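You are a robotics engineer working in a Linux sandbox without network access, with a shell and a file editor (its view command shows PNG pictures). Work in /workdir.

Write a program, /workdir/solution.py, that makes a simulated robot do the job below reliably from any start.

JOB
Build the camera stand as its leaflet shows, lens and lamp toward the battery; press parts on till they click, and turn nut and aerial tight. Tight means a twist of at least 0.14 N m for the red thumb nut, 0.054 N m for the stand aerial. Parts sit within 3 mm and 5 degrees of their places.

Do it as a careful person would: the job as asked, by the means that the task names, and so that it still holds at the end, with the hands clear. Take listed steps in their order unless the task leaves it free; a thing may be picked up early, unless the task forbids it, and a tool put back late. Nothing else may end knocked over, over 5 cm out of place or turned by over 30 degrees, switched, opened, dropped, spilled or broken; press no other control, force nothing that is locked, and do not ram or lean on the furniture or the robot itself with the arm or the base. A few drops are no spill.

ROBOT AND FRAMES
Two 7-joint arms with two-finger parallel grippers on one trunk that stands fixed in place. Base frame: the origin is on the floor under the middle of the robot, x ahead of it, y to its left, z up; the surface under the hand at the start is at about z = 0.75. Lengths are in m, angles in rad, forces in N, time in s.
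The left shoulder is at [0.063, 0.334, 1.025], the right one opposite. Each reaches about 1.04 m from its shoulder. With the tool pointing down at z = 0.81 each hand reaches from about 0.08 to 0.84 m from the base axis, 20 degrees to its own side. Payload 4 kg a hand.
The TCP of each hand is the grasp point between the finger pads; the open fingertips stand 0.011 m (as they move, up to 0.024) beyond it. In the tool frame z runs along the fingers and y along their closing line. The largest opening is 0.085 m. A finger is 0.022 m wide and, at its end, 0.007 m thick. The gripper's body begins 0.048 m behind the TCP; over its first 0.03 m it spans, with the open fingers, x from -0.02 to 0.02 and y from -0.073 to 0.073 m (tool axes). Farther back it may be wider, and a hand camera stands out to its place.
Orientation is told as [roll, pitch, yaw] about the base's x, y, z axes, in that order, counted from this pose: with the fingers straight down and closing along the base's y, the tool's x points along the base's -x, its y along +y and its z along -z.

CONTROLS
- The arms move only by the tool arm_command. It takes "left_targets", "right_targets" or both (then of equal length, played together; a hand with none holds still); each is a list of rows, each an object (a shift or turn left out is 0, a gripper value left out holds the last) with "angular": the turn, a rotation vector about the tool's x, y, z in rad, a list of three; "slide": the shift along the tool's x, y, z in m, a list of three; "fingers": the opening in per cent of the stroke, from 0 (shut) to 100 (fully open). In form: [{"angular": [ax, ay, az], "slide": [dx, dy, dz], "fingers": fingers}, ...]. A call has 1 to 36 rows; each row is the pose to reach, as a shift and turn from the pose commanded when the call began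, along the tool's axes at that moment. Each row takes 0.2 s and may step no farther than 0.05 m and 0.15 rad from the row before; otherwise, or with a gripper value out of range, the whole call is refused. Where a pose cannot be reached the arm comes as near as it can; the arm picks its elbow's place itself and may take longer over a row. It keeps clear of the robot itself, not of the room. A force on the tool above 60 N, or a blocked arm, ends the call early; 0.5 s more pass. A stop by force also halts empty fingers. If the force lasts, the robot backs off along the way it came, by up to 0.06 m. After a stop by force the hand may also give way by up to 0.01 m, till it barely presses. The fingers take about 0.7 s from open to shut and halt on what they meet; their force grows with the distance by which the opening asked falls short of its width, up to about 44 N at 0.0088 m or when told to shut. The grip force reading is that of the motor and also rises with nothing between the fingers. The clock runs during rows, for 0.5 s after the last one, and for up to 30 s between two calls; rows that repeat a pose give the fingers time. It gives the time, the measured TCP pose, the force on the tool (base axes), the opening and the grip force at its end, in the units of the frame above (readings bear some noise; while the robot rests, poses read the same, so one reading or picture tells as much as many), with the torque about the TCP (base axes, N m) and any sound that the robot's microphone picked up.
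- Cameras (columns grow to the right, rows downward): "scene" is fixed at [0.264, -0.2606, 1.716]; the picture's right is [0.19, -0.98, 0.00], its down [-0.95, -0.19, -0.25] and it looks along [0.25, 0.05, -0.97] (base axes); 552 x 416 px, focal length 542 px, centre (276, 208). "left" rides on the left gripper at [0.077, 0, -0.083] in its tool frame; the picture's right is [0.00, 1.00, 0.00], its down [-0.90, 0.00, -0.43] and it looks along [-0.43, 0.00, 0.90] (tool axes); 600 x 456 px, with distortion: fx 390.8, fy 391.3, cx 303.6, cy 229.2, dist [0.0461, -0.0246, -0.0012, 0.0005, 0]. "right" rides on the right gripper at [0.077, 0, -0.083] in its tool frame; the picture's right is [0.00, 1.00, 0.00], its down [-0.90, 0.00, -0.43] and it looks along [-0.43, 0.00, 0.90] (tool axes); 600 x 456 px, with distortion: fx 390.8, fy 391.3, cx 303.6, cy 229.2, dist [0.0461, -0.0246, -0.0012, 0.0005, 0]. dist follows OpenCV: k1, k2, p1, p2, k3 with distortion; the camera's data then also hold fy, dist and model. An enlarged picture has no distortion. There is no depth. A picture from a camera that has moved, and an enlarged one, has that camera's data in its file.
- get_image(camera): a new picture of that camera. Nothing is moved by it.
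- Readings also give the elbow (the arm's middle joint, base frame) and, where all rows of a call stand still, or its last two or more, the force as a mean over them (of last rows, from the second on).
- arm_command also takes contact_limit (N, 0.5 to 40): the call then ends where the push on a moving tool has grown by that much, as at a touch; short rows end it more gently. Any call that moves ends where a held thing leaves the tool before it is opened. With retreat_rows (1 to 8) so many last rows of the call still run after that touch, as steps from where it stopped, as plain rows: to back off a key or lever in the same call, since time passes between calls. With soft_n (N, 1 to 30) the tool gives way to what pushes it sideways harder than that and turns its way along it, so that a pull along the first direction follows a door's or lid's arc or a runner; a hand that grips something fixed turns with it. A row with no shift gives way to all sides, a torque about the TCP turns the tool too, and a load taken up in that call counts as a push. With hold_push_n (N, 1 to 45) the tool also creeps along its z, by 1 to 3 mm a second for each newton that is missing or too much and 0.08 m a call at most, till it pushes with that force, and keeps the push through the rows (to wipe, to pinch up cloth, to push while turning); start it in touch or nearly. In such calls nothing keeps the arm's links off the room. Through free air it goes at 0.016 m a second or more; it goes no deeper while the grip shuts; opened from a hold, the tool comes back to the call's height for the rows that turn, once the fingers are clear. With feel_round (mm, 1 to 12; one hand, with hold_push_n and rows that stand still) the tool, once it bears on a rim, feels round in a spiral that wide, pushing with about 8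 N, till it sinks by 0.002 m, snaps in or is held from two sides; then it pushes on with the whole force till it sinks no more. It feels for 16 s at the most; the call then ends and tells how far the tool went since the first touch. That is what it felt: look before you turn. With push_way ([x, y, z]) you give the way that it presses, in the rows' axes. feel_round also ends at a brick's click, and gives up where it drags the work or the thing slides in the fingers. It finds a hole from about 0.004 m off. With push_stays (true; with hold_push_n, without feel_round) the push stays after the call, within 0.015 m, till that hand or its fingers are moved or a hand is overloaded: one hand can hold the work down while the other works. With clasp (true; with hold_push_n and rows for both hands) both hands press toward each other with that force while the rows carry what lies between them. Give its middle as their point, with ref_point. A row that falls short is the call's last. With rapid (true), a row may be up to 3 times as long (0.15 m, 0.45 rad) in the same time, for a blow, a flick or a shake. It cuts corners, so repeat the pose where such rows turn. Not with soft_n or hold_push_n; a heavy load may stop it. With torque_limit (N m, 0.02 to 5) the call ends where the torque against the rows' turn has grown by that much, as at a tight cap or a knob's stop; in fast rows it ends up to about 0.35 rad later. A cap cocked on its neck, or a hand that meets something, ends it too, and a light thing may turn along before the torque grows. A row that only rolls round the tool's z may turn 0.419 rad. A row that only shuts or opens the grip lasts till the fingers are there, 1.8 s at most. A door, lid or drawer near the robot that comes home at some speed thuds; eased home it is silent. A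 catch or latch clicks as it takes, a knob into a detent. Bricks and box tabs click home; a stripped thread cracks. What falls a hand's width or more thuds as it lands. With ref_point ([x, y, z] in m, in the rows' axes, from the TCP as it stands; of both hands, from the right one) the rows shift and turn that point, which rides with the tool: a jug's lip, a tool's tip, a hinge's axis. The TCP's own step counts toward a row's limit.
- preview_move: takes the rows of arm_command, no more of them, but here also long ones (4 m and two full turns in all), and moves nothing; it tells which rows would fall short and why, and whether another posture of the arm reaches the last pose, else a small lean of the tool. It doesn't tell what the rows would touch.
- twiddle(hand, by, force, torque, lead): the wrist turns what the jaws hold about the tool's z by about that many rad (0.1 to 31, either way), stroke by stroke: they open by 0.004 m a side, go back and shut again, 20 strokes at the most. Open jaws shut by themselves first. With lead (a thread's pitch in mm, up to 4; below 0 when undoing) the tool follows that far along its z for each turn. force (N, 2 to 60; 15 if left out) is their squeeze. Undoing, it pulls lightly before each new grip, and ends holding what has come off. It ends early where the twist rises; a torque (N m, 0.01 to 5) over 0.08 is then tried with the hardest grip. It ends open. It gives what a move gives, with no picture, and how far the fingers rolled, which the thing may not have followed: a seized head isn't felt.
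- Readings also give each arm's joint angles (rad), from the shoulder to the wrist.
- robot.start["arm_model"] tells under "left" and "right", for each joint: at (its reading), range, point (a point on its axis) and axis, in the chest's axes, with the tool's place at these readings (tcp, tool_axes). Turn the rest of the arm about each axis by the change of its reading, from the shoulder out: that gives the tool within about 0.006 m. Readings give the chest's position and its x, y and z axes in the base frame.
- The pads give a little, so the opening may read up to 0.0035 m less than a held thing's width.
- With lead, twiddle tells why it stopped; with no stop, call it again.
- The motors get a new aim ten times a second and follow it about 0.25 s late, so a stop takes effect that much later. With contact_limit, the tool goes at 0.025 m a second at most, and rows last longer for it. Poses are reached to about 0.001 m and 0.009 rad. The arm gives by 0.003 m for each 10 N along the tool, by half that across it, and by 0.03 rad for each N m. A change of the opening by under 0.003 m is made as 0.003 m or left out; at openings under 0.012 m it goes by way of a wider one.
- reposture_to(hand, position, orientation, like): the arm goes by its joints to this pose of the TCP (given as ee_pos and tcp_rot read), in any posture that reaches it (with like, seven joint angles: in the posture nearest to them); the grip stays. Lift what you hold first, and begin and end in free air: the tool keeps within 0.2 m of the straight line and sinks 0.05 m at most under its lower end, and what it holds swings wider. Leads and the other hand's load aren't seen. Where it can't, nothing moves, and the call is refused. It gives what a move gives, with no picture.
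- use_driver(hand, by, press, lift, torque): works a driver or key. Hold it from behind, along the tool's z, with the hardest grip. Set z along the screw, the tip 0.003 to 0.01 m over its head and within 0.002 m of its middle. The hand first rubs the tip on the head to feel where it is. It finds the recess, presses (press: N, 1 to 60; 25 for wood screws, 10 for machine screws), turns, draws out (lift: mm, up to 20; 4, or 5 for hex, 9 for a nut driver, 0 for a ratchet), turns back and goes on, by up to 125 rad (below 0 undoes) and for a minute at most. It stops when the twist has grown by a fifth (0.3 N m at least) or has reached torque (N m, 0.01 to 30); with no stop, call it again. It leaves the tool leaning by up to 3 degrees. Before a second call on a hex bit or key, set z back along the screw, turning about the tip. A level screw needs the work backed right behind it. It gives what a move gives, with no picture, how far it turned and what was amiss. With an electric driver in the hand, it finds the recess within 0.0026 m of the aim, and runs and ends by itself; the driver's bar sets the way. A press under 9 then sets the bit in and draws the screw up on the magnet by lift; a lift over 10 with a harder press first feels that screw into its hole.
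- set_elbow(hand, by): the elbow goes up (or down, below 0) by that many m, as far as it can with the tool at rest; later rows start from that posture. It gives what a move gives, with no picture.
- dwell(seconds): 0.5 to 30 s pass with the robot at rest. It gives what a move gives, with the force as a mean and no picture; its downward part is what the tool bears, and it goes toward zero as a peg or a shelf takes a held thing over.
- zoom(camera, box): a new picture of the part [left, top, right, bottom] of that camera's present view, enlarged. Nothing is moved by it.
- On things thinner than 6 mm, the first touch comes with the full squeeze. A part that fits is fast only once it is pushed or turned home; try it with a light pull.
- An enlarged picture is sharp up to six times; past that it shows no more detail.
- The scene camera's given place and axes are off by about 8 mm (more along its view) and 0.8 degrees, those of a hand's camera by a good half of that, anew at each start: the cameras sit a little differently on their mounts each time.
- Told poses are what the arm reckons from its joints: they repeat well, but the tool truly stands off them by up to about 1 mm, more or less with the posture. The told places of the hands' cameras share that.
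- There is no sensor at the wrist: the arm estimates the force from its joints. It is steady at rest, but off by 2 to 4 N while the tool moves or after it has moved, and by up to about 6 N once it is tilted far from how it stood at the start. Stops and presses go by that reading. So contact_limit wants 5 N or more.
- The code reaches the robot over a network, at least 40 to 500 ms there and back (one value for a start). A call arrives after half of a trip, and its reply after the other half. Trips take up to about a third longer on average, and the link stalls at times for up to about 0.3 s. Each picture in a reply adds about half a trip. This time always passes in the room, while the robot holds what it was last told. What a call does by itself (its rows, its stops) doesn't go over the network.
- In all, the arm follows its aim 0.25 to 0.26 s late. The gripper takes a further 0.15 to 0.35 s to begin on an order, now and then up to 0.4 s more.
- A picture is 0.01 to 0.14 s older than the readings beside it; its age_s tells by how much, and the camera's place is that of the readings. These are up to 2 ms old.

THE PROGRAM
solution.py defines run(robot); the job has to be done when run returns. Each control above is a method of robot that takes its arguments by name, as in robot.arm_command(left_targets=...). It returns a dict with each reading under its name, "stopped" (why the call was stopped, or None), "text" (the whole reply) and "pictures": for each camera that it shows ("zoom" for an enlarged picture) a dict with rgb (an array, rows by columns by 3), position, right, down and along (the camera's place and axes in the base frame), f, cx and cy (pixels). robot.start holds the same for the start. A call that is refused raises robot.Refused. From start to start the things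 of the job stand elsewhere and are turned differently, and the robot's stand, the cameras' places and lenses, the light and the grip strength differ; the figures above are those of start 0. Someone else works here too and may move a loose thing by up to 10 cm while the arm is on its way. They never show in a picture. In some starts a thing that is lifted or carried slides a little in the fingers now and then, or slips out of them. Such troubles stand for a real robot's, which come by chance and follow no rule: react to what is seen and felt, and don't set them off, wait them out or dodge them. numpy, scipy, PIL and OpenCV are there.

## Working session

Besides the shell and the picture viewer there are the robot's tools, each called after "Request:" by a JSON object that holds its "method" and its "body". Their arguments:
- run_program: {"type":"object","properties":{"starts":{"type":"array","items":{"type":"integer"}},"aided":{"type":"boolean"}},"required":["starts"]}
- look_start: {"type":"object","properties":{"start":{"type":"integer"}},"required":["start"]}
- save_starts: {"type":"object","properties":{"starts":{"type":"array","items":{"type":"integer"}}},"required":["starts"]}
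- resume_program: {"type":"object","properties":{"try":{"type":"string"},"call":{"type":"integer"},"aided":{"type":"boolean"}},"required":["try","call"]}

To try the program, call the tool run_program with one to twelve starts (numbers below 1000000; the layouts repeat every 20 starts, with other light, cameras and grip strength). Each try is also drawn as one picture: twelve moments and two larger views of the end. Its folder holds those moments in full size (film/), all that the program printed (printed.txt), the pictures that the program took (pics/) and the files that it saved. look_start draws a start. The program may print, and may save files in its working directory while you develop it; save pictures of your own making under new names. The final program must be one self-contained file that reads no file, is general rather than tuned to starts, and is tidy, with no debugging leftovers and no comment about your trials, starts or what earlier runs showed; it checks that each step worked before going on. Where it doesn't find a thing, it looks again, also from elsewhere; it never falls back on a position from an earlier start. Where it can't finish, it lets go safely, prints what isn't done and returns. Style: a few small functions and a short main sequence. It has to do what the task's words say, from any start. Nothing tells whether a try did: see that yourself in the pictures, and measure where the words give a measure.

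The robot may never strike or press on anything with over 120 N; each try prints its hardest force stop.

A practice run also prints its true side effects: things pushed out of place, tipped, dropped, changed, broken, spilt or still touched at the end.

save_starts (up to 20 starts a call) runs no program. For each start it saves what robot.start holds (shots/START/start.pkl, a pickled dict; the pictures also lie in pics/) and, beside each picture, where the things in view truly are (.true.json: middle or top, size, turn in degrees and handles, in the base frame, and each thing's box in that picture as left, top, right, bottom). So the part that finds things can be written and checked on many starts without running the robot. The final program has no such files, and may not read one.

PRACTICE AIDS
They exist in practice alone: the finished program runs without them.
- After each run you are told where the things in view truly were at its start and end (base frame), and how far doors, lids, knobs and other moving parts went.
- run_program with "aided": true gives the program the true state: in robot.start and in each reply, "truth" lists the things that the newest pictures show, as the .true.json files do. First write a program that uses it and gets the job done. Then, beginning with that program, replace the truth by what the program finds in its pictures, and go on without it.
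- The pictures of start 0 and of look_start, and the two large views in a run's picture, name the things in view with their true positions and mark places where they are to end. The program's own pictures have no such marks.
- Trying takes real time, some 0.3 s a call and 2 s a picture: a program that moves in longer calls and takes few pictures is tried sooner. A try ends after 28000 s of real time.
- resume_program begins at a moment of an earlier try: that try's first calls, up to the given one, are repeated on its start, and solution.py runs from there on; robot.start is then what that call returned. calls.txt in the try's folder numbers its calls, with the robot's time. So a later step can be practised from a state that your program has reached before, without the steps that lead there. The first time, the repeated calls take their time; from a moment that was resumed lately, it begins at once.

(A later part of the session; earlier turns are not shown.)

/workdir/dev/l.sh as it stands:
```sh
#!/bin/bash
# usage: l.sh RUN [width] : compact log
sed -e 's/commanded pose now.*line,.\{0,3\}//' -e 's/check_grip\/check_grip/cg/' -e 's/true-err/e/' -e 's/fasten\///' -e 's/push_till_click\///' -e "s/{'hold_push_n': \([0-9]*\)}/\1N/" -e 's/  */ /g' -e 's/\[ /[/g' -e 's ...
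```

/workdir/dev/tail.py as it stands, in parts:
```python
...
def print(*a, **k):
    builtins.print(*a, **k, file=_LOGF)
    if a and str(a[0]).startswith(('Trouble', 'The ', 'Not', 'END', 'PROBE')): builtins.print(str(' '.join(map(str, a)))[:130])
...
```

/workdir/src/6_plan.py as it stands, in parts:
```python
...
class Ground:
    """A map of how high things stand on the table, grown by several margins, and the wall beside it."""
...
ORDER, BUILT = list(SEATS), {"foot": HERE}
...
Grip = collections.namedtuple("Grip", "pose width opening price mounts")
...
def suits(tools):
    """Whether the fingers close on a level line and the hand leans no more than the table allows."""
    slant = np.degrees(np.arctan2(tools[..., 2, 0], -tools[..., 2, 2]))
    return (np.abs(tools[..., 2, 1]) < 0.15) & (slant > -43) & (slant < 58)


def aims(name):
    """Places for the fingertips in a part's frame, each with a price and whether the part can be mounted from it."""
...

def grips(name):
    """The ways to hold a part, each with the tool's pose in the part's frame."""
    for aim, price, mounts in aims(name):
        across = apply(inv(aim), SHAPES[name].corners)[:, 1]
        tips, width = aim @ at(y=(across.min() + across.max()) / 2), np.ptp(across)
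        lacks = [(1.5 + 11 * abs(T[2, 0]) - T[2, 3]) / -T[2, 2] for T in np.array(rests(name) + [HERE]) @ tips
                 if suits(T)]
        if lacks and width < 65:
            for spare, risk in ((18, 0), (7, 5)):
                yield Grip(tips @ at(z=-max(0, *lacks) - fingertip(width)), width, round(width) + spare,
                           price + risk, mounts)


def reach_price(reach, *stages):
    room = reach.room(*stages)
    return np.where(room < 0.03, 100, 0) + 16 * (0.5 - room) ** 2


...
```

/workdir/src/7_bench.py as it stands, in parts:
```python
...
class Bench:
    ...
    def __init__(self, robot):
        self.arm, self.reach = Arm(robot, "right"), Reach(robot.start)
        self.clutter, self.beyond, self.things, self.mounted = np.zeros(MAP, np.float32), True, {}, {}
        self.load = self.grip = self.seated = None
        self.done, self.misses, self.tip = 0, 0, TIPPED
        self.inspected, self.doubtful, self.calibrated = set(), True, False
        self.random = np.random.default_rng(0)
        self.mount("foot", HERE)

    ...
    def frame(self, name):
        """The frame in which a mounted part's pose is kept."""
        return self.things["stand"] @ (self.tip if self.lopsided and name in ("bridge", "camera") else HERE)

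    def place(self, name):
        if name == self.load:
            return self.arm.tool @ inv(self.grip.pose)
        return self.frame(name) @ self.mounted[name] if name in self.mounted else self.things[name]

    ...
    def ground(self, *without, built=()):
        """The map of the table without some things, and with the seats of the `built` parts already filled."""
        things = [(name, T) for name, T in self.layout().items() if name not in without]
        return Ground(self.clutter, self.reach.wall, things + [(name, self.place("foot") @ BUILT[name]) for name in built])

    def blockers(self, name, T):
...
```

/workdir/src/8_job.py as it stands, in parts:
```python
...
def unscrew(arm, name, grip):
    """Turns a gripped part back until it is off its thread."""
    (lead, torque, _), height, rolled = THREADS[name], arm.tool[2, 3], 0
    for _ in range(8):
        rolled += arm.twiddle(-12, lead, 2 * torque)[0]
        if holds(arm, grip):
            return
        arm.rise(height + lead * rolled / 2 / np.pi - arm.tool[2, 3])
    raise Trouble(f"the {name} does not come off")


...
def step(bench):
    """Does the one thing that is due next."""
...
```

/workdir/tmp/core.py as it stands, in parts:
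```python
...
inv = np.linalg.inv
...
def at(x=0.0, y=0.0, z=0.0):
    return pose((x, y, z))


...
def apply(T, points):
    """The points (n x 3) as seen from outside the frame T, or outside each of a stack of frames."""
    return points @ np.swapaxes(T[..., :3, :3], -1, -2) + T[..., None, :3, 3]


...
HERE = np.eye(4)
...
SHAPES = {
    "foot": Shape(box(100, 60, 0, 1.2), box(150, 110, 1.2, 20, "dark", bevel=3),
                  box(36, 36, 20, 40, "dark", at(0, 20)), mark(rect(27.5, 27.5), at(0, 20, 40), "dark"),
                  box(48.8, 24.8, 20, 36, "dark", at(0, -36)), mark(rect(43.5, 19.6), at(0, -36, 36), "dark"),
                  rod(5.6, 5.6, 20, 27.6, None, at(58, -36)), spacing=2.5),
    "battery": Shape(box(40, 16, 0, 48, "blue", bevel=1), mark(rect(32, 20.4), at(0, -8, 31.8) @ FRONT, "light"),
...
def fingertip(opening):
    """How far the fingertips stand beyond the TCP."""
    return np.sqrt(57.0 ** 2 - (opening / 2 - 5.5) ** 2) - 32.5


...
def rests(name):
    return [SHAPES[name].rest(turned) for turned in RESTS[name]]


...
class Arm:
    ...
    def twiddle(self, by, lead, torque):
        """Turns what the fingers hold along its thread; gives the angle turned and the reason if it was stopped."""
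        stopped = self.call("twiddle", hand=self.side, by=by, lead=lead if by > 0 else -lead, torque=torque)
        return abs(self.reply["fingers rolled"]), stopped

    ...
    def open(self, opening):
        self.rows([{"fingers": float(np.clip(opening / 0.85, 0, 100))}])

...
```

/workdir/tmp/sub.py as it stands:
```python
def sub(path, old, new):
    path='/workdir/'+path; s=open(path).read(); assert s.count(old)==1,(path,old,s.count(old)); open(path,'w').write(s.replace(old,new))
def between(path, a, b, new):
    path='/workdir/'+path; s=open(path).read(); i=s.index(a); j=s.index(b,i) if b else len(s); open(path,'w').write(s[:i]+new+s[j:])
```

View /workdir/tmp/a.png

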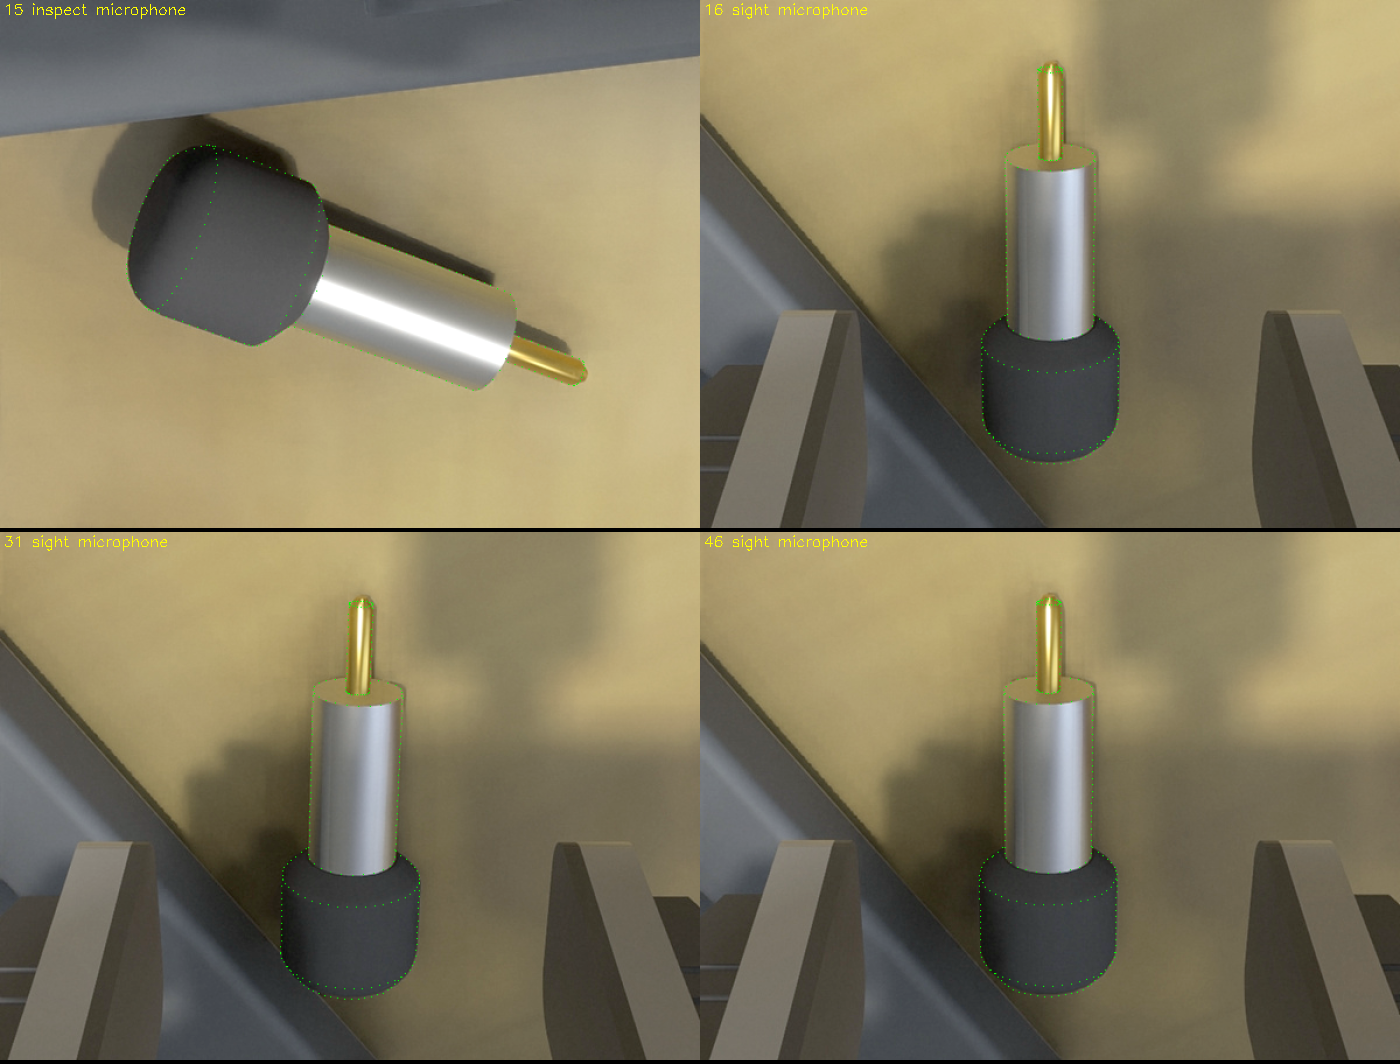

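```bash
cd /workdir && for s in 5 6 7 8 14; do echo "#### $s"; dev/l.sh "041_start$s/../041_start$s" 160 2>/dev/null | grep -E "TRUE|Trouble|END|SLID|straighten|!|The " ; done; ls runs | tail -7
```

```text
#### 5
The camera does not click on this shoe, so the bridge has to be turned round.
 !travel put_down [440. -505.8 819.8] [0.9 0.3] q [9.1 12. 11.2 20.9 -1.2 4.3 -16.1] model [6.6 9.7 6.5 20.6 7.8 6. -25.]
 SLID [0.2 -0.2 0.9] [0. 2.2 0.] found 0.95 0.95 True
 SLID [-0.7 0.5 0.5] [-0.1 0.9 0.1] found 0.93 0.93 True
 !travel take [615.8 -45.2 836.1] [0.3 0.2] q [3.3 7.2 -1.8 16.9 2.2 2.8 -0.8] model [9. 8.3 7.3 16.9 -12.2 5.8 10.8]
 see#110 straighten/sight foot [0.1 0.2 -0.] [0. -0. 0.] 0.92 e [1.2 -1.3 -0.] 
 see#111 straighten/sight camera [-0.3 0.2 0.] [0. -0. -0.6] 0.94 e [0.4 -0.7 -0.] 
 see#112 straighten/sight foot [0. -0. -0.] [0. -0. 0.] 0.91 e [1.2 -1.3 -0.] 
 see#113 straighten/sight lamp [0.5 -1.1 0.] [0. -0. -0.4] 0.9 e [0.1 -0.3 -0.2] 
The camera stand is built.
END t 1645.1 elbow 144 calls 386 pics 114 real 1756
TRUE battery [0.3 0.8 0.] 0.0 0
TRUE aerial [0.6 0.7 0.6] 116.0 0
TRUE column [0.1 0.1 0.5] 0.0 0
TRUE bridge [1.1 -0. 0.7] 0.0 0
TRUE nut [0.1 0.1 0.] 110.0 0
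TRUE camera [0.5 0.6 0.] 0.0 0
TRUE lamp [1. 0.3 0.1] -1.0 0
TRUE filter [-0.2 -0.4 0.5] -2.0 0
TRUE microphone [0.8 0.1 -0.3] -170.0 0
#### 6
 !travel take_stock/set_aside/put_down [410.4 -154.4 812.8] [0.6 0.3] q [-2.1 8.2 -9.2 19. 6.8 8.7 15.7] model [3.9 5.9 -0. 19.2 -1.7 7.2 23.6]
 SLID [-0.4 -0.3 -1.4] [-0. 1.4 -0.] found 0.99 0.99 True
The camera does not click on this shoe, so the bridge has to be turned round.
 SLID [0.3 -0.4 0.5] [0.1 2.4 -0.] found 0.84 0.84 True
 SLID [-0.5 -0.3 1.5] [0. 2.1 -0.] found 0.97 0.97 True
 see#110 straighten/sight foot [0.3 0.3 0.] [0. -0. 0.1] 0.93 e [0.4 0.7 -0.] 
 see#111 straighten/sight camera [-0.7 -0.6 0.] [0. -0. 0.2] 0.91 e [-0.3 1.2 -0.] 
 see#112 straighten/sight foot [-0.1 -0. 0.] [0. -0. -0.] 0.92 e [0.4 0.8 -0.] 
 see#113 straighten/sight lamp [0.3 -0.6 -0.] [0. 0. -0.1] 0.95 e [0.4 0.2 -0.2] 
 see#114 straighten/sight foot [0.2 0. 0.] [0. -0. 0.] 0.95 e [0.5 0.6 -0.] 
 see#115 straighten/sight camera [0. -0.2 0.] [0. -0. 0.3] 0.86 e [0.6 1.1 -0.] 
 see#116 straighten/sight foot [-0.1 0. 0.] [0. -0. -0.] 0.93 e [0.5 0.7 -0.] 
 see#117 straighten/sight lamp [0. 0.3 -0.] [0. 0. 0.3] 0.97 e [0.8 -0. -0.2] 
The camera stand is built.
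END t 1669.2 elbow 199 calls 372 pics 118 real 1683
TRUE battery [0.6 0. 1.] 0.0 0
TRUE aerial [0.6 0. 0.6] 99.0 0
TRUE column [-0.3 -0. 0.5] 0.0 0
TRUE bridge [0.7 0. 0.7] -1.0 0
TRUE nut [-0.3 -0. 0.] -130.0 0
TRUE camera [0.7 0.5 0.] 0.0 0
TRUE lamp [-0.2 -1.6 0.1] -1.0 0
TRUE filter [-0.1 -1.4 0.5] -1.0 0
TRUE microphone [0.6 1. -0.3] -141.0 0
#### 7
 SLID [-7.6 -0.8 -0.7] [-0.1 -8.8 0.] found 0.66 0.84 False
 SLID [0.8 -0.5 -0.2] [-0. 1.9 0.] found 0.79 0.83 True
 SLID [-0.7 -0.5 1.5] [-0.4 0.8 0.] found 0.74 0.91 True
 SLID [-0.1 -0.6 1.1] [-0. 0.6 -0.1] found 0.91 0.91 True
The camera does not click on this shoe, so the bridge has to be turned round.
Trouble: the bridge is not where it was.
 SLID [-0.1 -0.5 0.8] [-0. 0.3 0.1] found 0.86 0.86 True
 SLID [-0.8 -0.7 -0.5] [0. -1.4 0.] found 0.73 0.95 True
 SLID [-1.3 -0.7 1.9] [0.1 -3.1 -0.1] found 0.75 0.87 True
 SLID [-0.9 -1. 0.5] [0.1 0.6 -0.] found 0.83 0.83 True
 see#130 straighten/sight foot [-0. 0.3 -0.] [-0. 0. -0.] 0.79 e [-1.6 -0.9 -0.] 
 see#131 straighten/sight camera [0.9 -0.2 -0.] [-0. 0. -0.6] 0.76 e [-0.7 -1.1 -0.1] 
 see#132 straighten/sight foot [0. 0. -0.] [-0. 0. 0.] 0.83 e [-1.7 -0.9 -0.] 
 see#133 straighten/sight lamp [0. -0.3 0.] [-0. -0. -0.3] 0.91 e [-0.3 -0.7 -0.2] 
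The camera stand is built.
END t 1722.9 elbow 143 calls 401 pics 134 real 1793
TRUE battery [-0.1 0.1 0.] 0.0 0
TRUE aerial [0.6 0.9 0.6] 115.0 0
TRUE column [-0.4 0.6 0.5] 0.0 0
TRUE bridge [0.6 0.4 0.7] 0.0 0
TRUE nut [-0.4 0.6 0.] 158.0 0
TRUE camera [0.4 0.9 0.] 0.0 0
TRUE lamp [0.4 1.7 0.1] 2.0 0
TRUE filter [0.8 0.5 0.5] 2.0 0
TRUE microphone [0.1 0.5 -0.3] -28.0 0
#### 8
 !travel put_down [580. -346.7 819.1] [0.9 0.3] q [9.5 13.4 11.3 13.9 -1.9 11. -17.1] model [4.3 10.6 -0. 13.6 8.6 13.7 -24.8]
 see#81 straighten/sight foot [-0.2 0.4 -0.] [0. 0. 0.] 0.88 e [-1.5 0.6 0.] 
 see#82 straighten/sight camera [0.5 -0. 0.] [-0. -0. 0.6] 0.97 e [-1.8 1. -0.] 
 see#83 straighten/sight foot [0. -0. -0.] [0. 0. 0.] 0.88 e [-1.5 0.7 0.] 
 see#84 straighten/sight lamp [0.4 -0.3 -0.] [0. 0. -0.7] 0.75 e [-0.9 0.9 -0.2] 
The camera stand is built.
END t 944.8 elbow 181 calls 266 pics 85 real 1012
TRUE battery [0.6 0.2 0.] 0.0 1
TRUE aerial [-0.4 -0.2 0.6] 116.0 0
TRUE column [-0.3 0.6 0.5] 0.0 0
TRUE bridge [0.6 0.2 0.7] 0.0 0
TRUE nut [-0.3 0.6 0.] 69.0 0
TRUE camera [-0.3 -0.5 0.] 0.0 0
TRUE lamp [0.4 0.7 0.1] 1.0 0
TRUE filter [0.3 0.2 0.5] 2.0 0
TRUE microphone [0.3 0.1 -0.3] -24.0 0
#### 14
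 !travel put_down [360. -80.1 809.9] [0.4 0.2] q [3. 6.3 -5.5 20. 5.3 6.6 3.7] model [10.4 5.9 4.7 20.1 -4.4 6.3 12.9]
 SLID [-0.9 0.1 0.8] [0. 2.2 -0.] found 0.98 0.98 True
 !travel starts/inspect/look_round/look_from [640.6 -59.7 895.] [2.1 0.2] q [3.4 9.4 -2.5 8.8 2.1 13.4 -0.2] model [4.4 9.2 -0. 8.9 0. 13.3 0.8]
 SLID [-1.5 -0.3 3.7] [-0. 1.4 -0.] found 0.92 0.92 True
 SLID [0.8 0.2 -0.4] [-0. 6.4 0.] found 0.81 0.81 True
 see#83 straighten/sight foot [-0.3 -0. -0.] [0. -0. 0.] 0.91 e [-0. -0.5 -0.] 
 see#84 straighten/sight camera [0.1 0.7 0.] [0. -0. -0.9] 0.89 e [-0.2 0.1 -0.] 
 see#85 straighten/sight foot [0.1 -0.1 -0.] [0. -0. 0.] 0.9 e [-0.1 -0.6 -0.] 
 see#86 straighten/sight lamp [-0.1 -0.9 -0.] [0. -0. -0.4] 0.85 e [-0.5 0.2 -0.2] 
The camera stand is built.
END t 1052.3 elbow 164 calls 268 pics 87 real 1046
TRUE battery [0.3 -0.7 1.] 1.0 0
TRUE aerial [-0.1 -0.5 0.6] 107.0 0
TRUE column [0.8 -0.4 0.5] 0.0 0
TRUE bridge [0.8 -0.4 0.7] -1.0 0
TRUE nut [0.8 -0.4 0.] -96.0 0
TRUE camera [0.6 1. 0.] -1.0 0
TRUE lamp [0.8 -1.2 0.1] -2.0 0
TRUE filter [0.4 -2.4 0.5] -2.0 0
TRUE microphone [0.5 0.7 -0.3] -118.0 0
040_start3
041_start11
041_start14
041_start5
041_start6
041_start7
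041_start8
```

```bash
cd /workdir && dev/l.sh 041_start7 150 | grep -v "check_seat" | sed -n 1,260p | grep -vE "^-- mark|inspect#" | cut -c1-135 | awk 'NR>45'| head -150
```

```text
 t370 push 28N [0.3 0.6 -1.6] F [-4.1 0.7 28.7] w 23.9 snap
 t372 push 2N [0.2 0.7 -1.6] F [-4.4 -0.2 3.6] w 23.9 
== bridge t379 MOUNT price 1.3 grip 30/48 *0 slant 0 0 [392.9 -219.6 750.] -> [516.1 -361.9 855.]
 see#36 take/sight bridge [0.1 -0.6 -0.] [0. 0. 0.1] 0.83 e [-0.6 -1. 0.3] 
 see#37 insert foot [-0.7 0.2 -0.] [0. 0. 0.1] 0.81 e [-1.1 -1.5 -0.] 
 see#38 insert column [0. 0. 0.] [0. -0. -0.] 0.0 e [-1. -0.6 -0.5] 
 see#39 insert/cg bridge [0.1 -0.6 -1.1] [0. 0.6 0.1] 0.91 e [-0.1 -0.7 -1.6] apart 1.7
 SLID [-0.1 -0.6 1.1] [-0. 0.6 -0.1] found 0.91 0.91 True
 t407 insert/feel [0.3 -0.3 -1.] F [-0.4 -0.4 2.2] w 30.1 row 18: touch 
 see#40 sight foot [0.3 0.6 -0.] [0. 0. -0.1] 0.79 e [-1.7 -1.3 -0.] 
 see#41 sight bridge [-0.4 -0. -0.] [0. 0. -0.2] 0.78 e [-0.5 -0.8 -0.7] 
== nut t418 MOUNT price 0.9 grip 26/44 *0 slant 0 0 [568.1 -156.8 750.] -> [515.4 -362.4 865.]
 see#43 take/sight nut [0.3 -0.9 0.] [-0. -0. -1.6] 0.99 e [-0.8 -0.8 -0.] 
 see#44 insert foot [-0.4 -1. -0.] [-0. 0. -0.] 0.77 e [-0.7 -1.5 -0.] 
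 see#45 insert column [1.3 -0.3 0.] [0. -0. -0.2] 0.74 e [-0.4 0.7 -0.5] 
 see#46 insert/cg nut [0.2 -0.7 -0.2] [-0. -1.8 0.] 0.97 e [-0.3 -0.2 -0.8] apart 0.9
 t444 insert/feel [-0.5 0.6 6.4] F [0.8 -0.7 3.] w 26.8 row 10: touch 
 t507 screw/twiddle {'torque': 0.35} [-1. 0.3 4.] F [-0.5 0.1 0.6] w 40.9 14.835 
 t566 screw/twiddle {'torque': 0.35} [-1.1 0.8 3.2] F [-0.3 -1. 0.6] w 40.3 12.566 
 t633 screw/twiddle {'torque': 0.35} [-1.1 0.4 2.] F [-0.6 -0.2 1.2] w 40.0 10.681 the twist at the wrist rose to the torque asked for 
 t645 screw/twiddle {'torque': 0.35} [-0.6 0.7 2.2] F [-1.2 -0.4 0.9] w 38.0 0.017 the twist at the wrist rose to the torque asked for 
 see#47 sight foot [0.3 0.4 -0.] [-0. 0. -0.] 0.8 e [-0.1 -1.3 -0.] 
 see#48 sight nut [-1. 0. 0.] [-0. 0. 6.3] 0.9 e [-0.7 -0. -0.] 
== camera t654 move price 12.6 grip 42/60 *0 slant -35 -35 [356.3 -421.2 772.] -> [380. -364. 772.]
 see#50 take/sight camera [-0.3 -0. -0.3] [-0. 0.3 0.] 0.96 e [0.3 0.2 0.5] 
 see#51 put_down/cg camera [-0.7 -0.2 0.7] [-0.7 0. 0.] 0.89 e [-0.2 0. 0.3] apart 1.0
 t679 put_down/feel z -0.2 F [-0.8 1.1 1.8] w 41.9 row 11: touch 
== camera t681 move price 6.5 grip 42/60 *0 slant -35 55 [380. -364. 772.] -> [420. -196.5 750.]
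 see#52 take/sight camera [-0. 0. 0.3] [-0. -0.2 -0.] 0.85 e [-0.9 -0.7 -0.5] 
 see#53 put_down/cg camera [1. 0.3 0.2] [0.3 0. 0.] 0.93 e [0.4 -0.5 0.5] apart 1.1
 t717 put_down/feel z 0.4 F [0.1 -0.5 2.6] w 41.9 row 10: touch 
== camera t720 MOUNT price 0.3 grip 42/60 *0 slant 0 0 [420. -196.5 750.] -> [522. -420.4 865.]
 see#54 take/sight camera [1.1 0.7 -0.] [0. 0. -0.3] 0.9 e [0. -1.3 -0.] 
 see#55 insert foot [0.2 0.3 -0.] [0. 0. -0.1] 0.9 e [-0.4 -1.1 -0.] 
 see#56 insert bridge [0.8 0.5 -0.] [-0. -0. -1.] 0.86 e [-0.7 0.3 -0.7] 
 see#57 insert/cg camera [0.9 0.7 -0.] [-0. -0. 0.] 0.86 e [-0.4 0.4 0.4] apart 1.1
 see#58 press/sight foot [-0.3 -0.1 -0.] [-0. 0. 0.] 0.89 e [-0.3 -1.3 -0.] 
 see#59 press/sight camera [-0.3 -0.7 -0.] [0. -0. 0.4] 0.89 e [-0.6 -0.7 1.] 
 t751 press/feel [521.9 -420.3 936.1] F [-1.7 0.8 3.3] w 0.0 row 7: touch 
 t753 press/push 10N [521.7 -420.6 935.7] F [-1.5 0. 10.5] w 0.0 
 t755 press/push 16N [521.4 -420.7 935.4] F [-1. -0.6 16.7] w 0.0 
 t757 press/push 22N [521.3 -421. 935.1] F [-0.9 -0.2 23.2] w 0.0 
 t760 press/push 28N [521.1 -421.2 934.9] F [-0.3 -1. 28.4] w 0.0 
 t762 press/push 34N [521.2 -421.8 934.5] F [-0.8 -0.4 35.1] w 0.0 
 t764 press/push 40N [521.3 -421.9 934.3] F [-2.1 -1.9 41.7] w 0.0 
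 t766 press/push 45N [521.2 -422. 934.2] F [-1.8 -1.5 46.5] w 0.0 
 t768 press/push 2N [521.4 -420.4 936.] F [-0.8 0.2 1.5] w 0.0 
The camera does not click on this shoe, so the bridge has to be turned round.
== camera t770 move price 0.3 grip 42/60 *0 slant 0 0 [520.9 -420. 865.] -> [540. -536.5 750.]
 see#60 take/sight foot [-0. -0. -0.] [-0. 0. -0.] 0.9 e [-0.2 -1.4 -0.] 
 see#61 take/sight camera [-0. -0.1 -0.] [0. -0. 0.1] 0.88 e [-0.5 -0.8 1.] 
 see#62 put_down/cg camera [0.4 1.1 -1.] [0.8 -0.1 0.1] 0.8 e [0. 0. -0.6] apart 0.8
 t791 put_down/feel z 1.0 F [-0.7 -0.2 3.1] w 41.9 row 10: touch 
== nut t794 move price 0.9 grip 26/44 *0 slant 0 0 [516.2 -362.1 865.] -> [640. -220. 750.]
 see#63 take/sight foot [-0.1 -0.5 -0.] [-0. 0. -0.1] 0.82 e [0.3 -1.5 -0.] 
 see#64 take/sight nut [-0.1 0.1 0.] [0. -0. 0.4] 0.87 e [-0.4 -0.3 -0.] 
 t865 take/unscrew/twiddle {'torque': 0.7} [516.2 -362.4 895.6] F [-0.3 -1.3 1.7] w 40.9 -12.008 
 t938 take/unscrew/twiddle {'torque': 0.7} [516.8 -362.2 897.1] F [-0.1 0.6 2.4] w 40.9 -12.008 
 t999 take/unscrew/twiddle {'torque': 0.7} [515.8 -362.6 898.1] F [-0.5 -0.4 -0.3] w 40.9 -12.008 
 t1042 take/unscrew/twiddle {'torque': 0.7} [516.8 -363.2 898.5] F [-0.5 -0.1 2.2] w 40.0 -4.451 the twist at the wrist rose to the tor
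 t1072 take/unscrew/twiddle {'torque': 0.7} [515.3 -366.3 905.1] F [0.2 -1. -0.6] w 26.8 -6.458 it has come off its thread and is still
 see#65 put_down/cg nut [1.9 -0.6 -1.8] [-0. -1.9 -0.] 0.94 e [0.8 -0.5 -1.3] apart 0.9
 t1089 put_down/feel z 0.8 F [-0.2 0.3 2.7] w 26.8 row 10: touch 
== bridge t1091 MOUNT price 1.8 grip 30/48 *0 slant 0 0 [516. -362.1 855.] -> [516.6 -361.2 855.]
 see#66 take/sight foot [2.8 -0.4 0.] [-0. 0. 1.3] 0.36 e [0.5 2.4 -0.] 
 see#67 take/sight bridge [3.1 3.1 -0.] [0. -0. 1.6] 0.33 e [3.3 0. -0.7] 
Trouble: the bridge is not where it was.
 t1101 take_stock [515.9 -361.7 945.4] F [-0.1 2.8 1.2] w 47.5 
 survey t1145 # [72] wall -692.5 missing [] moved {} off {'microphone': 4}
== bridge t1145 MOUNT price 1.2 grip 30/48 *0 slant 0 0 [515. -366. 854.6] -> [515.6 -365. 855.]
 see#82 take/sight foot [0.3 -0. -0.] [-0. 0. 0.5] 0.87 e [-1. -1.7 -0.] 
 see#83 take/sight bridge [0.2 0.1 -0.] [0. 0. -1.4] 0.83 e [-0.8 -1. -1.] 
 see#84 insert foot [0.1 -0.3 -0.] [0. 0. 0.1] 0.73 e [-0.6 -1.6 -0.] 
 see#85 insert column [0. 0. 0.] [-0. -0. 0.] 0.0 e [-0.1 0.2 -0.5] 
 see#86 insert/cg bridge [0.1 -0.5 -0.8] [0. 0.3 -0.1] 0.86 e [0.6 -0.8 -1.] apart 1.2
 SLID [-0.1 -0.5 0.8] [-0. 0.3 0.1] found 0.86 0.86 True
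 t1191 insert/feel [-0.3 -0.1 -1.3] F [0.7 0.7 3.8] w 30.1 row 18: touch 
 see#87 sight foot [0.4 0.4 -0.] [-0. 0. -0.1] 0.84 e [-1.1 -1.3 -0.] 
 see#88 sight bridge [-1.2 0.4 0.] [-0. 0. -0.5] 0.78 e [-0.7 -0.7 -0.7] 
== nut t1202 MOUNT price 0.9 grip 26/44 *0 slant 0 0 [640.5 -219.3 750.] -> [515.4 -364.5 865.]
 see#90 take/sight nut [0.3 -0.1 0.] [0. -0. -1.] 0.99 e [0.6 -1. -0.] 
 see#91 insert foot [-0.3 -0.7 -0.] [0. 0. -0.] 0.84 e [-0.4 -1.4 -0.] 
 see#92 insert column [-1.5 0.2 0.] [0. -0. 2.5] 0.86 e [0.4 -1.1 -0.5] 
 see#93 insert/cg nut [0.8 -0.7 0.5] [-0. -1.4 -0.] 0.95 e [0.1 -0.6 0.] apart 1.3
 SLID [-0.8 -0.7 -0.5] [0. -1.4 0.] found 0.73 0.95 True
 t1221 insert/feel [0.2 -0.1 6.8] F [0. 0.2 2.4] w 25.2 row 10: touch 
 t1287 screw/twiddle {'torque': 0.35} [-1.5 1. 5.2] F [0. -1. 1.4] w 38.0 15.01 
 t1346 screw/twiddle {'torque': 0.35} [-1. 1.1 3.5] F [0. 1.1 1.5] w 38.0 12.566 
 t1412 screw/twiddle {'torque': 0.35} [1.1 1.1 1.6] F [0.3 -1.2 1.8] w 38.0 10.228 the twist at the wrist rose to the torque asked for 
 t1424 screw/twiddle {'torque': 0.35} [1.4 1.3 1.7] F [-0.6 -0.6 1.] w 38.0 0.017 the twist at the wrist rose to the torque asked for 
 see#94 sight foot [-0.5 0.7 -0.] [-0. 0. 0.3] 0.86 e [-0.9 -1.1 -0.] 
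 see#95 sight nut [0.7 0.2 0.] [-0. 0. -9.5] 0.92 e [-0.6 -0.2 -0.] 
== camera t1433 MOUNT price 0.3 grip 42/60 *0 slant 0 0 [540.6 -535.7 750.] -> [528.3 -423.2 865.]
 see#97 take/sight camera [0.6 -0.4 0.] [-0. 0. -0.] 0.88 e [0.2 -0.6 0.] 
 see#98 insert foot [0.1 0.2 -0.] [-0. 0. 0.1] 0.9 e [-1.1 -1.1 -0.] 
 see#99 insert bridge [0.3 0.2 -0.] [-0. -0. 0.3] 0.89 e [-1. -0.4 -0.7] 
 see#100 insert/cg camera [0.4 -0.1 0.5] [-0.2 -0. -0.] 0.84 e [-0.3 0.2 -0.2] apart 0.6
 t1454 insert/feel [-0.3 -0.7 -0.5] F [-0.3 -1.2 1.6] w 41.9 row 11: touch 
 see#101 press/sight foot [0.1 -0. -0.] [-0. 0. -0.1] 0.93 e [-1.1 -0.9 -0.] 
 see#102 press/sight camera [1.4 0.2 -0.1] [-0. -0. -0.3] 0.73 e [-1.4 -0.6 -2.4] 
 t1463 press/feel [529.7 -429.1 933.8] F [-1.5 0.1 2.1] w 0.0 row 6: touch 
 t1466 press/push 10N [529.5 -430.1 931.9] F [-1.3 -2.6 10.1] w 0.0 
 t1468 press/push 16N [529.4 -430.4 931.1] F [-0.9 -3.6 15.9] w 0.0 
 t1470 press/push 22N [529.2 -430.8 930.5] F [-0.6 -4. 21.7] w 0.0 
 t1472 press/push 28N [528.8 -432.5 928.7] F [0.3 -5.4 28.] w 0.0 snap
 t1474 press/push 2N [529. -429.1 931.2] F [-0.7 -2.8 2.7] w 0.0 
== lamp t1481 move price 13.3 grip 50/68 *0 slant 0 0 [647.6 -454.7 770.8] -> [652.9 -242.4 770.8]
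 see#104 take/sight lamp [0.1 -0. 0.7] [-0. -0.2 0.] 0.77 e [-0.4 -1.4 0.4] 
 see#105 put_down/cg lamp [0.3 -0.7 -0.2] [-1.6 0. 0.] 0.87 e [-0.9 -1. 0.4] apart 0.9
 t1508 put_down/feel z 0.1 F [0.4 0.5 1.1] w 50.0 row 11: touch 
== lamp t1511 move price 6.8 grip 50/68 *0 slant 55 -35 [652.9 -242.4 770.8] -> [636.2 -217.8 750.]
 see#106 take/sight lamp [-1.2 -0. -0.4] [0. 0.2 0.] 0.9 e [0.2 -0.8 0.4] 
 see#107 put_down/cg lamp [-0.7 -2.1 -0.9] [-3.1 0.1 0.1] 0.87 e [-0. -1.3 -0.2] apart 1.8
 SLID [-1.3 -0.7 1.9] [0.1 -3.1 -0.1] found 0.75 0.87 True
 t1547 put_down/feel z 0.5 F [-2.1 -1.6 2.6] w 50.0 row 11: touch 
== lamp t1549 MOUNT price 0.3 grip 50/68 *0 slant 0 0 [636.2 -217.8 750.] -> [502. -309.7 865.]
 see#108 take/sight lamp [1. 0.9 -0.] [0. 0. 0.1] 0.9 e [-0.3 -0.7 -0.2] 
 see#109 insert foot [0.3 -0. -0.] [-0. 0. 0.] 0.9 e [-1.2 -0.6 -0.] 
 see#110 insert bridge [0.4 0.3 -0.] [0. 0. 0.5] 0.78 e [-1.2 -0.5 -0.6] 
 see#111 insert/cg lamp [0.9 -0.1 -0.3] [-0.5 -0. 0.1] 0.86 e [-0.8 0.1 -0.6] apart 1.0
 t1574 insert/feel [-0.7 -0.9 -1.2] F [0. -0.4 2.8] w 50.0 row 14: touch 
 see#112 press/sight foot [-0.4 0.2 0.] [-0. 0. 0.] 0.91 e [-1.2 -1.1 -0.] 
 see#113 press/sight lamp [-0.3 0.1 0.] [-0. -0. -0.2] 0.89 e [-1.8 -0.9 -1.2] 
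 t1583 press/feel [500.8 -309.3 940.5] F [-1. 0.3 1.1] w 0.0 row 7: touch 
 t1585 press/push 10N [500.2 -307.8 936.2] F [-1.6 2.7 10.9] w 0.0 
 t1588 press/push 16N [499.8 -306.5 935.4] F [-1.8 4. 16.5] w 0.0 
 t1590 press/push 22N [499.7 -305.9 934.5] F [-2.5 5.3 22.4] w 0.0 
 t1592 press/push 28N [499.1 -303.8 933.1] F [-3.3 7.5 29.7] w 0.0 snap
 t1594 press/push 2N [500.9 -308.9 938.] F [-2. 1.8 3.7] w 0.0 
== filter t1601 MOUNT price 0.9 grip 42/60 *0 slant 0 0 [614.7 -75.7 754.] -> [515.1 -306.6 876.5]
 see#115 take/sight filter [0.7 -0.7 -0.] [0. 0. -0.8] 0.97 e [0.4 -1.4 -0.2] 
 see#116 insert foot [-0.1 0.2 -0.] [0. 0. 0.] 0.83 e [-1.4 -1.2 -0.] 
 see#117 insert lamp [-0.3 -0.5 0.] [0. 0. 1.7] 0.9 e [-1.4 -0.2 -0.2] 
 see#118 insert/cg filter [0.6 0.7 -0.3] [0.3 -0.1 0.] 1.0 e [-1.4 -0.6 -1.] apart 0.8
 t1626 insert/feel [-0.2 -1.2 -0.] F [0.3 0.7 1.7] w 41.9 row 8: touch 
 see#119 sight foot [-0.2 0. -0.] [0. 0. -0.1] 0.68 e [-1.4 -1.5 -0.] 
 see#120 sight filter [0.3 -0.2 0.] [0. 0. 0.1] 0.96 e [-1.2 -0.4 -0.6] 
== microphone t1636 move price 27.0 grip 21/39 *0 slant -8 -8 [563.4 -199.1 754.4] -> [415.2 -166.4 754.4]
 see#122 take/sight microphone [-0.1 -0.3 -0.5] [-0.1 0. 0.] 0.85 e [-0.1 -0.4 -0.4] 
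 see#123 put_down/cg microphone [1. -0.4 0.3] [0. -0.4 -0.] 0.87 e [-0.1 0.5 -0.7] apart 0.5
 t1658 put_down/feel z -0.4 F [-0.9 0.7 1.6] w 20.9 row 11: touch 
== microphone t1661 MOUNT price 15.0 grip 21/39 *0 slant 47 -35 [415.2 -166.4 754.4] -> [527.2 -422. 898.9]
 see#124 take/sight microphone [-0. -1.3 -0.3] [0.3 0. -0.] 0.84 e [0.6 0.1 0.7] 
 see#125 insert foot [0. -0. -0.] [-0. -0. -0.] 0.0 e [-1.4 -1.5 -0.] 
 see#126 insert camera [-2.4 -0.2 0.] [0. -0. 0.] 0.92 e [-0.6 -1.5 -0.1] 
 see#127 insert/cg microphone [1. -1. 0.1] [-0.1 0.6 -0.] 0.83 e [-1.2 -2.6 0.1] apart 1.2
 SLID [-0.9 -1. 0.5] [0.1 0.6 -0.] found 0.83 0.83 True
 t1689 insert/feel [-2.5 -0.1 -0.2] F [-1.3 -1.8 3.3] w 20.9 row 13: touch 
 see#128 press/sight foot [0.6 -0.2 -0.] [-0. 0. 0.1] 0.87 e [-1.4 -0.8 -0.] 
 see#129 press/sight microphone [1.2 -0.9 -0.] [-0. 0. -1.3] 0.92 e [-0.3 -0.2 -0.8] 
```

```bash
cd /workdir && for s in 040_start3 041_start5 041_start6; do echo "#### $s"; dev/l.sh $s 170 | grep -E "unscrew" ; done; dev/l.sh 041_start8 170 | grep -E "foot|twiddle" | cut -c1-120 | head -30; dev/l.sh 041_start6 170 | tail -22 | head -12
```

```text
#### 040_start3
 t1157 take/unscrew/twiddle {'torque': 0.7} [503.2 -227.6 895.2] F [-1.3 -0.8 -0.4] w 40.9 -12.008 
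 t1219 take/unscrew/twiddle {'torque': 0.7} [503.4 -227.2 898.4] F [-1. 2.5 -0.7] w 40.3 -12.008 
 t1292 take/unscrew/twiddle {'torque': 0.7} [503.1 -227. 899.5] F [-0.8 1.6 0.7] w 40.3 -12.008 
 t1314 take/unscrew/twiddle {'torque': 0.7} [503.4 -227.6 903.9] F [0. -0.4 -1.1] w 24.8 -4.014 it has come off its thread and is still held 
#### 041_start5
 t941 take/unscrew/twiddle {'torque': 0.7} [546.3 -264.3 895.] F [-0.7 -0.7 0.6] w 40.1 -12.008 
 t1002 take/unscrew/twiddle {'torque': 0.7} [546.1 -264.2 896.7] F [1.6 0.7 0.1] w 38.1 -12.008 
 t1072 take/unscrew/twiddle {'torque': 0.7} [546.4 -263.9 899.] F [0.8 -0.1 0.8] w 38.1 -12.008 
 t1092 take/unscrew/twiddle {'torque': 0.7} [546.1 -264.6 904.6] F [1.4 0.6 -0.8] w 24.8 -3.665 it has come off its thread and is still held 
#### 041_start6
 t926 take/unscrew/twiddle {'torque': 0.7} [545.4 -289.7 894.7] F [0.3 -1.9 0.9] w 40.8 -12.008 
 t987 take/unscrew/twiddle {'torque': 0.7} [545.3 -289.3 896.3] F [-0.4 -1.5 1.3] w 40.8 -12.008 
 t1059 take/unscrew/twiddle {'torque': 0.7} [545.8 -289.6 898.8] F [-0.8 -0.7 1.2] w 40.8 -12.008 
 t1080 take/unscrew/twiddle {'torque': 0.7} [544.4 -290. 903.3] F [0.2 0.2 1.7] w 26.9 -3.84 it has come off its thread and is still held 
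 see#19 insert foot [-0.5 0.4 -0.] [0. 0. -0.] 0.76 e [-1.8 -0.2 0.] 
 see#23 insert foot [-0.3 -0.6 0.] [0. -0. 0.1] 0.83 e [-1.1 -0.2 0.] 
 t258 screw/twiddle {'torque': 0.11} [1.8 0.5 -0.8] F [0.1 0.1 -0.7] w 18.8 17.977 
 t281 screw/twiddle {'torque': 0.11} [0.9 0.4 -0.8] F [0.4 -0.3 0.1] w 18.8 0.733 the twist at the wrist rose to the tor
 t293 screw/twiddle {'torque': 0.11} [1. 0.4 -0.7] F [1.3 -0.8 0.7] w 18.8 0.035 the twist at the wrist rose to the torq
 see#25 sight foot [0.8 0.5 -0.] [0. -0. 0.] 0.82 e [-0.9 0.3 0.] 
 see#29 insert foot [0.5 -0.5 -0.] [-0. 0. -0.] 0.81 e [-0.6 1. 0.] 
 see#35 insert foot [-0.3 0.3 0.] [-0. 0. 0.] 0.81 e [-0.7 0.6 0.] 
 see#38 sight foot [0.2 0.3 -0.] [0. 0. -0.] 0.92 e [-1. 0.7 0.] 
 see#42 insert foot [-0.4 -0.5 -0.] [0. 0. 0.1] 0.94 e [-0.4 0.5 0.] 
 t500 screw/twiddle {'torque': 0.35} [0.8 0.4 2.6] F [-0.1 -1.4 0.6] w 38.0 17.453 
 t560 screw/twiddle {'torque': 0.35} [0.9 0.3 -0.3] F [0.2 -0.9 -0.8] w 37.6 12.566 
 t612 screw/twiddle {'torque': 0.35} [0.6 1.2 -3.] F [-0.8 -0.9 -0.5] w 37.6 7.645 the twist at the wrist rose to the to
 t624 screw/twiddle {'torque': 0.35} [1.5 1. -3.3] F [0. -1.1 -0.3] w 37.6 0.035 the twist at the wrist rose to the torq
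 see#45 sight foot [1. 0.7 -0.] [0. -0. -2.3] 0.74 e [-1.4 1.1 0.] 
 see#51 insert foot [-0.5 -0.1 0.] [-0. -0. 0.1] 0.94 e [-1.1 0.6 0.] 
 see#54 press/sight foot [0.2 -0.1 0.] [-0. -0. 0.] 0.94 e [-1.1 0.9 0.] 
 see#60 insert foot [-0.8 0.3 -0.] [-0. 0. 0.] 0.88 e [-1.1 0.1 0.] 
 see#63 press/sight foot [-0.1 0.1 -0.] [-0. -0. -0.1] 0.89 e [-1.1 -0. 0.] 
 see#67 insert foot [0. 0. 0.] [-0. 0. 0.1] 0.74 e [-1.1 -0. 0.] 
 see#70 sight foot [-0.4 0.2 -0.] [-0. -0. -0.] 0.82 e [-1.1 -0.5 0.] 
 see#76 insert foot [0. 0. 0.] [0. -0. 0.] 0.0 e [-1.1 -0.5 0.] 
 see#79 press/sight foot [1.4 -0.5 -0.] [0. -0. -0.] 0.86 e [-1.2 1. 0.] 
 see#81 straighten/sight foot [-0.2 0.4 -0.] [0. 0. 0.] 0.88 e [-1.5 0.6 0.] 
 see#83 straighten/sight foot [0. -0. -0.] [0. 0. 0.] 0.88 e [-1.5 0.7 0.] 
 foot [0. 0. 0.] -0.0 battery [0. 0. 0.] -0.0 aerial [-0.1 0. -0.] -0.0 column [-0.2 -0.4 -0.] -0.0 bridge [0.3 -0.1 -0.
 t1634 press/push 28N [546.1 -229.5 981.5] F [-0.1 1.8 28.7] w 0.0 snap
 t1637 press/push 2N [548.3 -232.7 985.1] F [0. -0.4 1.7] w 0.0 
 see#110 straighten/sight foot [0.3 0.3 0.] [0. -0. 0.1] 0.93 e [0.4 0.7 -0.] 
 see#111 straighten/sight camera [-0.7 -0.6 0.] [0. -0. 0.2] 0.91 e [-0.3 1.2 -0.] 
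 see#112 straighten/sight foot [-0.1 -0. 0.] [0. -0. -0.] 0.92 e [0.4 0.8 -0.] 
 see#113 straighten/sight lamp [0.3 -0.6 -0.] [0. 0. -0.1] 0.95 e [0.4 0.2 -0.2] 
 see#114 straighten/sight foot [0.2 0. 0.] [0. -0. 0.] 0.95 e [0.5 0.6 -0.] 
 see#115 straighten/sight camera [0. -0.2 0.] [0. -0. 0.3] 0.86 e [0.6 1.1 -0.] 
 see#116 straighten/sight foot [-0.1 0. 0.] [0. -0. -0.] 0.93 e [0.5 0.7 -0.] 
 see#117 straighten/sight lamp [0. 0.3 -0.] [0. 0. 0.3] 0.97 e [0.8 -0. -0.2] 
The camera stand is built.
END t 1669.2 elbow 199 calls 372 pics 118 real 1683
```

```bash
cd /workdir && cp -r src src_old4 && cat > tmp/ed.py <<'EOF'
from sub import *
between('src/6_plan.py', 'def grips(name):', 'def reach_price', '''def grips(name):
    """The ways to hold a part, each with the tool's pose in the part's frame. None has the pads on a step."""
    for aim, price, mounts in aims(name):
        x, y, z = apply(inv(aim), SHAPES[name].samples[:, :3]).T
        held, near = [y[(np.abs(x) < 11 + margin) & (z < margin)] for margin in (-2.5, 3)]
        if not len(held) or np.ptp(near) > min(np.ptp(held) + 2, 65):
            continue
        tips, width = aim @ at(y=(near.min() + near.max()) / 2), np.ptp(near)
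        lacks = [(1.5 + 11 * abs(T[2, 0]) - T[2, 3]) / -T[2, 2] for T in np.array(rests(name) + [HERE]) @ tips
                 if suits(T)]
        for spare, risk in ((18, 0), (7, 5)) if lacks else ():
            yield Grip(tips @ at(z=-max(0, *lacks) - fingertip(width)), width, round(width) + spare,
                       price + risk, mounts)


''')
sub('src/7_bench.py', '''        return Ground(self.clutter, self.reach.wall, things + [(name, self.place("foot") @ BUILT[name]) for name in built])
''', '''        things += [(name, self.place("foot") @ BUILT[name]) for name in built]
        return Ground(self.clutter, self.reach.wall, things)
''')
sub('src/7_bench.py', '''        self.random = np.random.default_rng(0)
''', '''        self.failed_grips, self.cleared = collections.Counter(), collections.Counter()
        self.random = np.random.default_rng(0)
''')
sub('src/8_job.py', '''        rolled += arm.twiddle(-12, lead, 2 * torque)[0]
''', '''        rolled += arm.twiddle(-12, lead, torque * (2 if rolled < 2 else 1))[0]
''')
EOF
cd tmp && python3 ed.py && cd .. && cat > tmp/g.py <<'EOF'
import sys,importlib.util,numpy as np,collections
def load(d):
    import glob
    src=''.join(open(f).read() for f in sorted(glob.glob(f'/workdir/{d}/[1-8]_*.py')))
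    g={}; exec(src,g); return g
for d in ('src_old4','src'):
    g=load(d); print(d)
    for n in g['ORDER']:
        c=collections.Counter((round(x.width),x.mounts,x.price==0) for x in g['grips'](n) if x.opening-x.width>10)
        print(' ',n,dict(sorted(c.items())))
EOF
python3 tmp/g.py | sed -e 's/True/T/g' -e 's/False/F/g' -e 's/, /,/g'
```

```text
src_old4
  battery {(16,F,F): 30,(16,T,T): 20,(40,F,F): 30,(40,T,T): 20,(42,F,F): 8,(48,F,F): 20,(50,F,F): 4}
  aerial {(13,F,F): 30,(13,T,T): 54}
  column {(24,F,F): 30,(24,T,T): 22}
  bridge {(19,F,F): 10,(30,F,F): 20,(30,T,T): 16}
  nut {(14,F,F): 10,(26,F,F): 50,(26,T,T): 100}
  camera {(37,F,F): 40,(37,F,T): 24,(42,F,F): 40,(42,T,T): 24,(48,F,F): 40}
  lamp {(33,F,F): 40,(33,F,T): 24,(50,F,F): 40,(50,T,T): 24,(52,F,F): 40}
  filter {(4,F,F): 10,(4,T,T): 8,(42,F,F): 24,(42,T,T): 14,(54,F,F): 10}
  microphone {(21,F,F): 10,(21,T,T): 12,(59,F,F): 14}
src
  battery {(16,F,F): 30,(16,T,T): 20,(40,F,F): 30,(40,T,T): 20,(42,F,F): 8,(48,F,F): 20,(50,F,F): 4}
  aerial {(11,F,F): 22,(12,F,F): 4,(13,F,F): 4,(13,T,T): 54}
  column {(24,F,F): 30,(24,T,T): 22}
  bridge {(10,F,F): 6,(30,F,F): 20,(30,T,T): 16}
  nut {(14,F,F): 10,(26,F,F): 50,(26,T,T): 100}
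  camera {(37,F,F): 40,(37,F,T): 24,(42,F,F): 40,(42,T,T): 24,(48,F,F): 40}
  lamp {(24,F,F): 2,(24,F,T): 2,(33,F,F): 38,(33,F,T): 22,(50,F,F): 40,(50,T,T): 24,(52,F,F): 40}
  filter {(4,F,F): 10,(4,T,T): 8,(42,F,F): 24,(42,T,T): 14,(54,F,F): 10}
  microphone {(13,F,F): 4,(21,F,F): 4,(21,T,T): 12,(59,F,F): 14}
```

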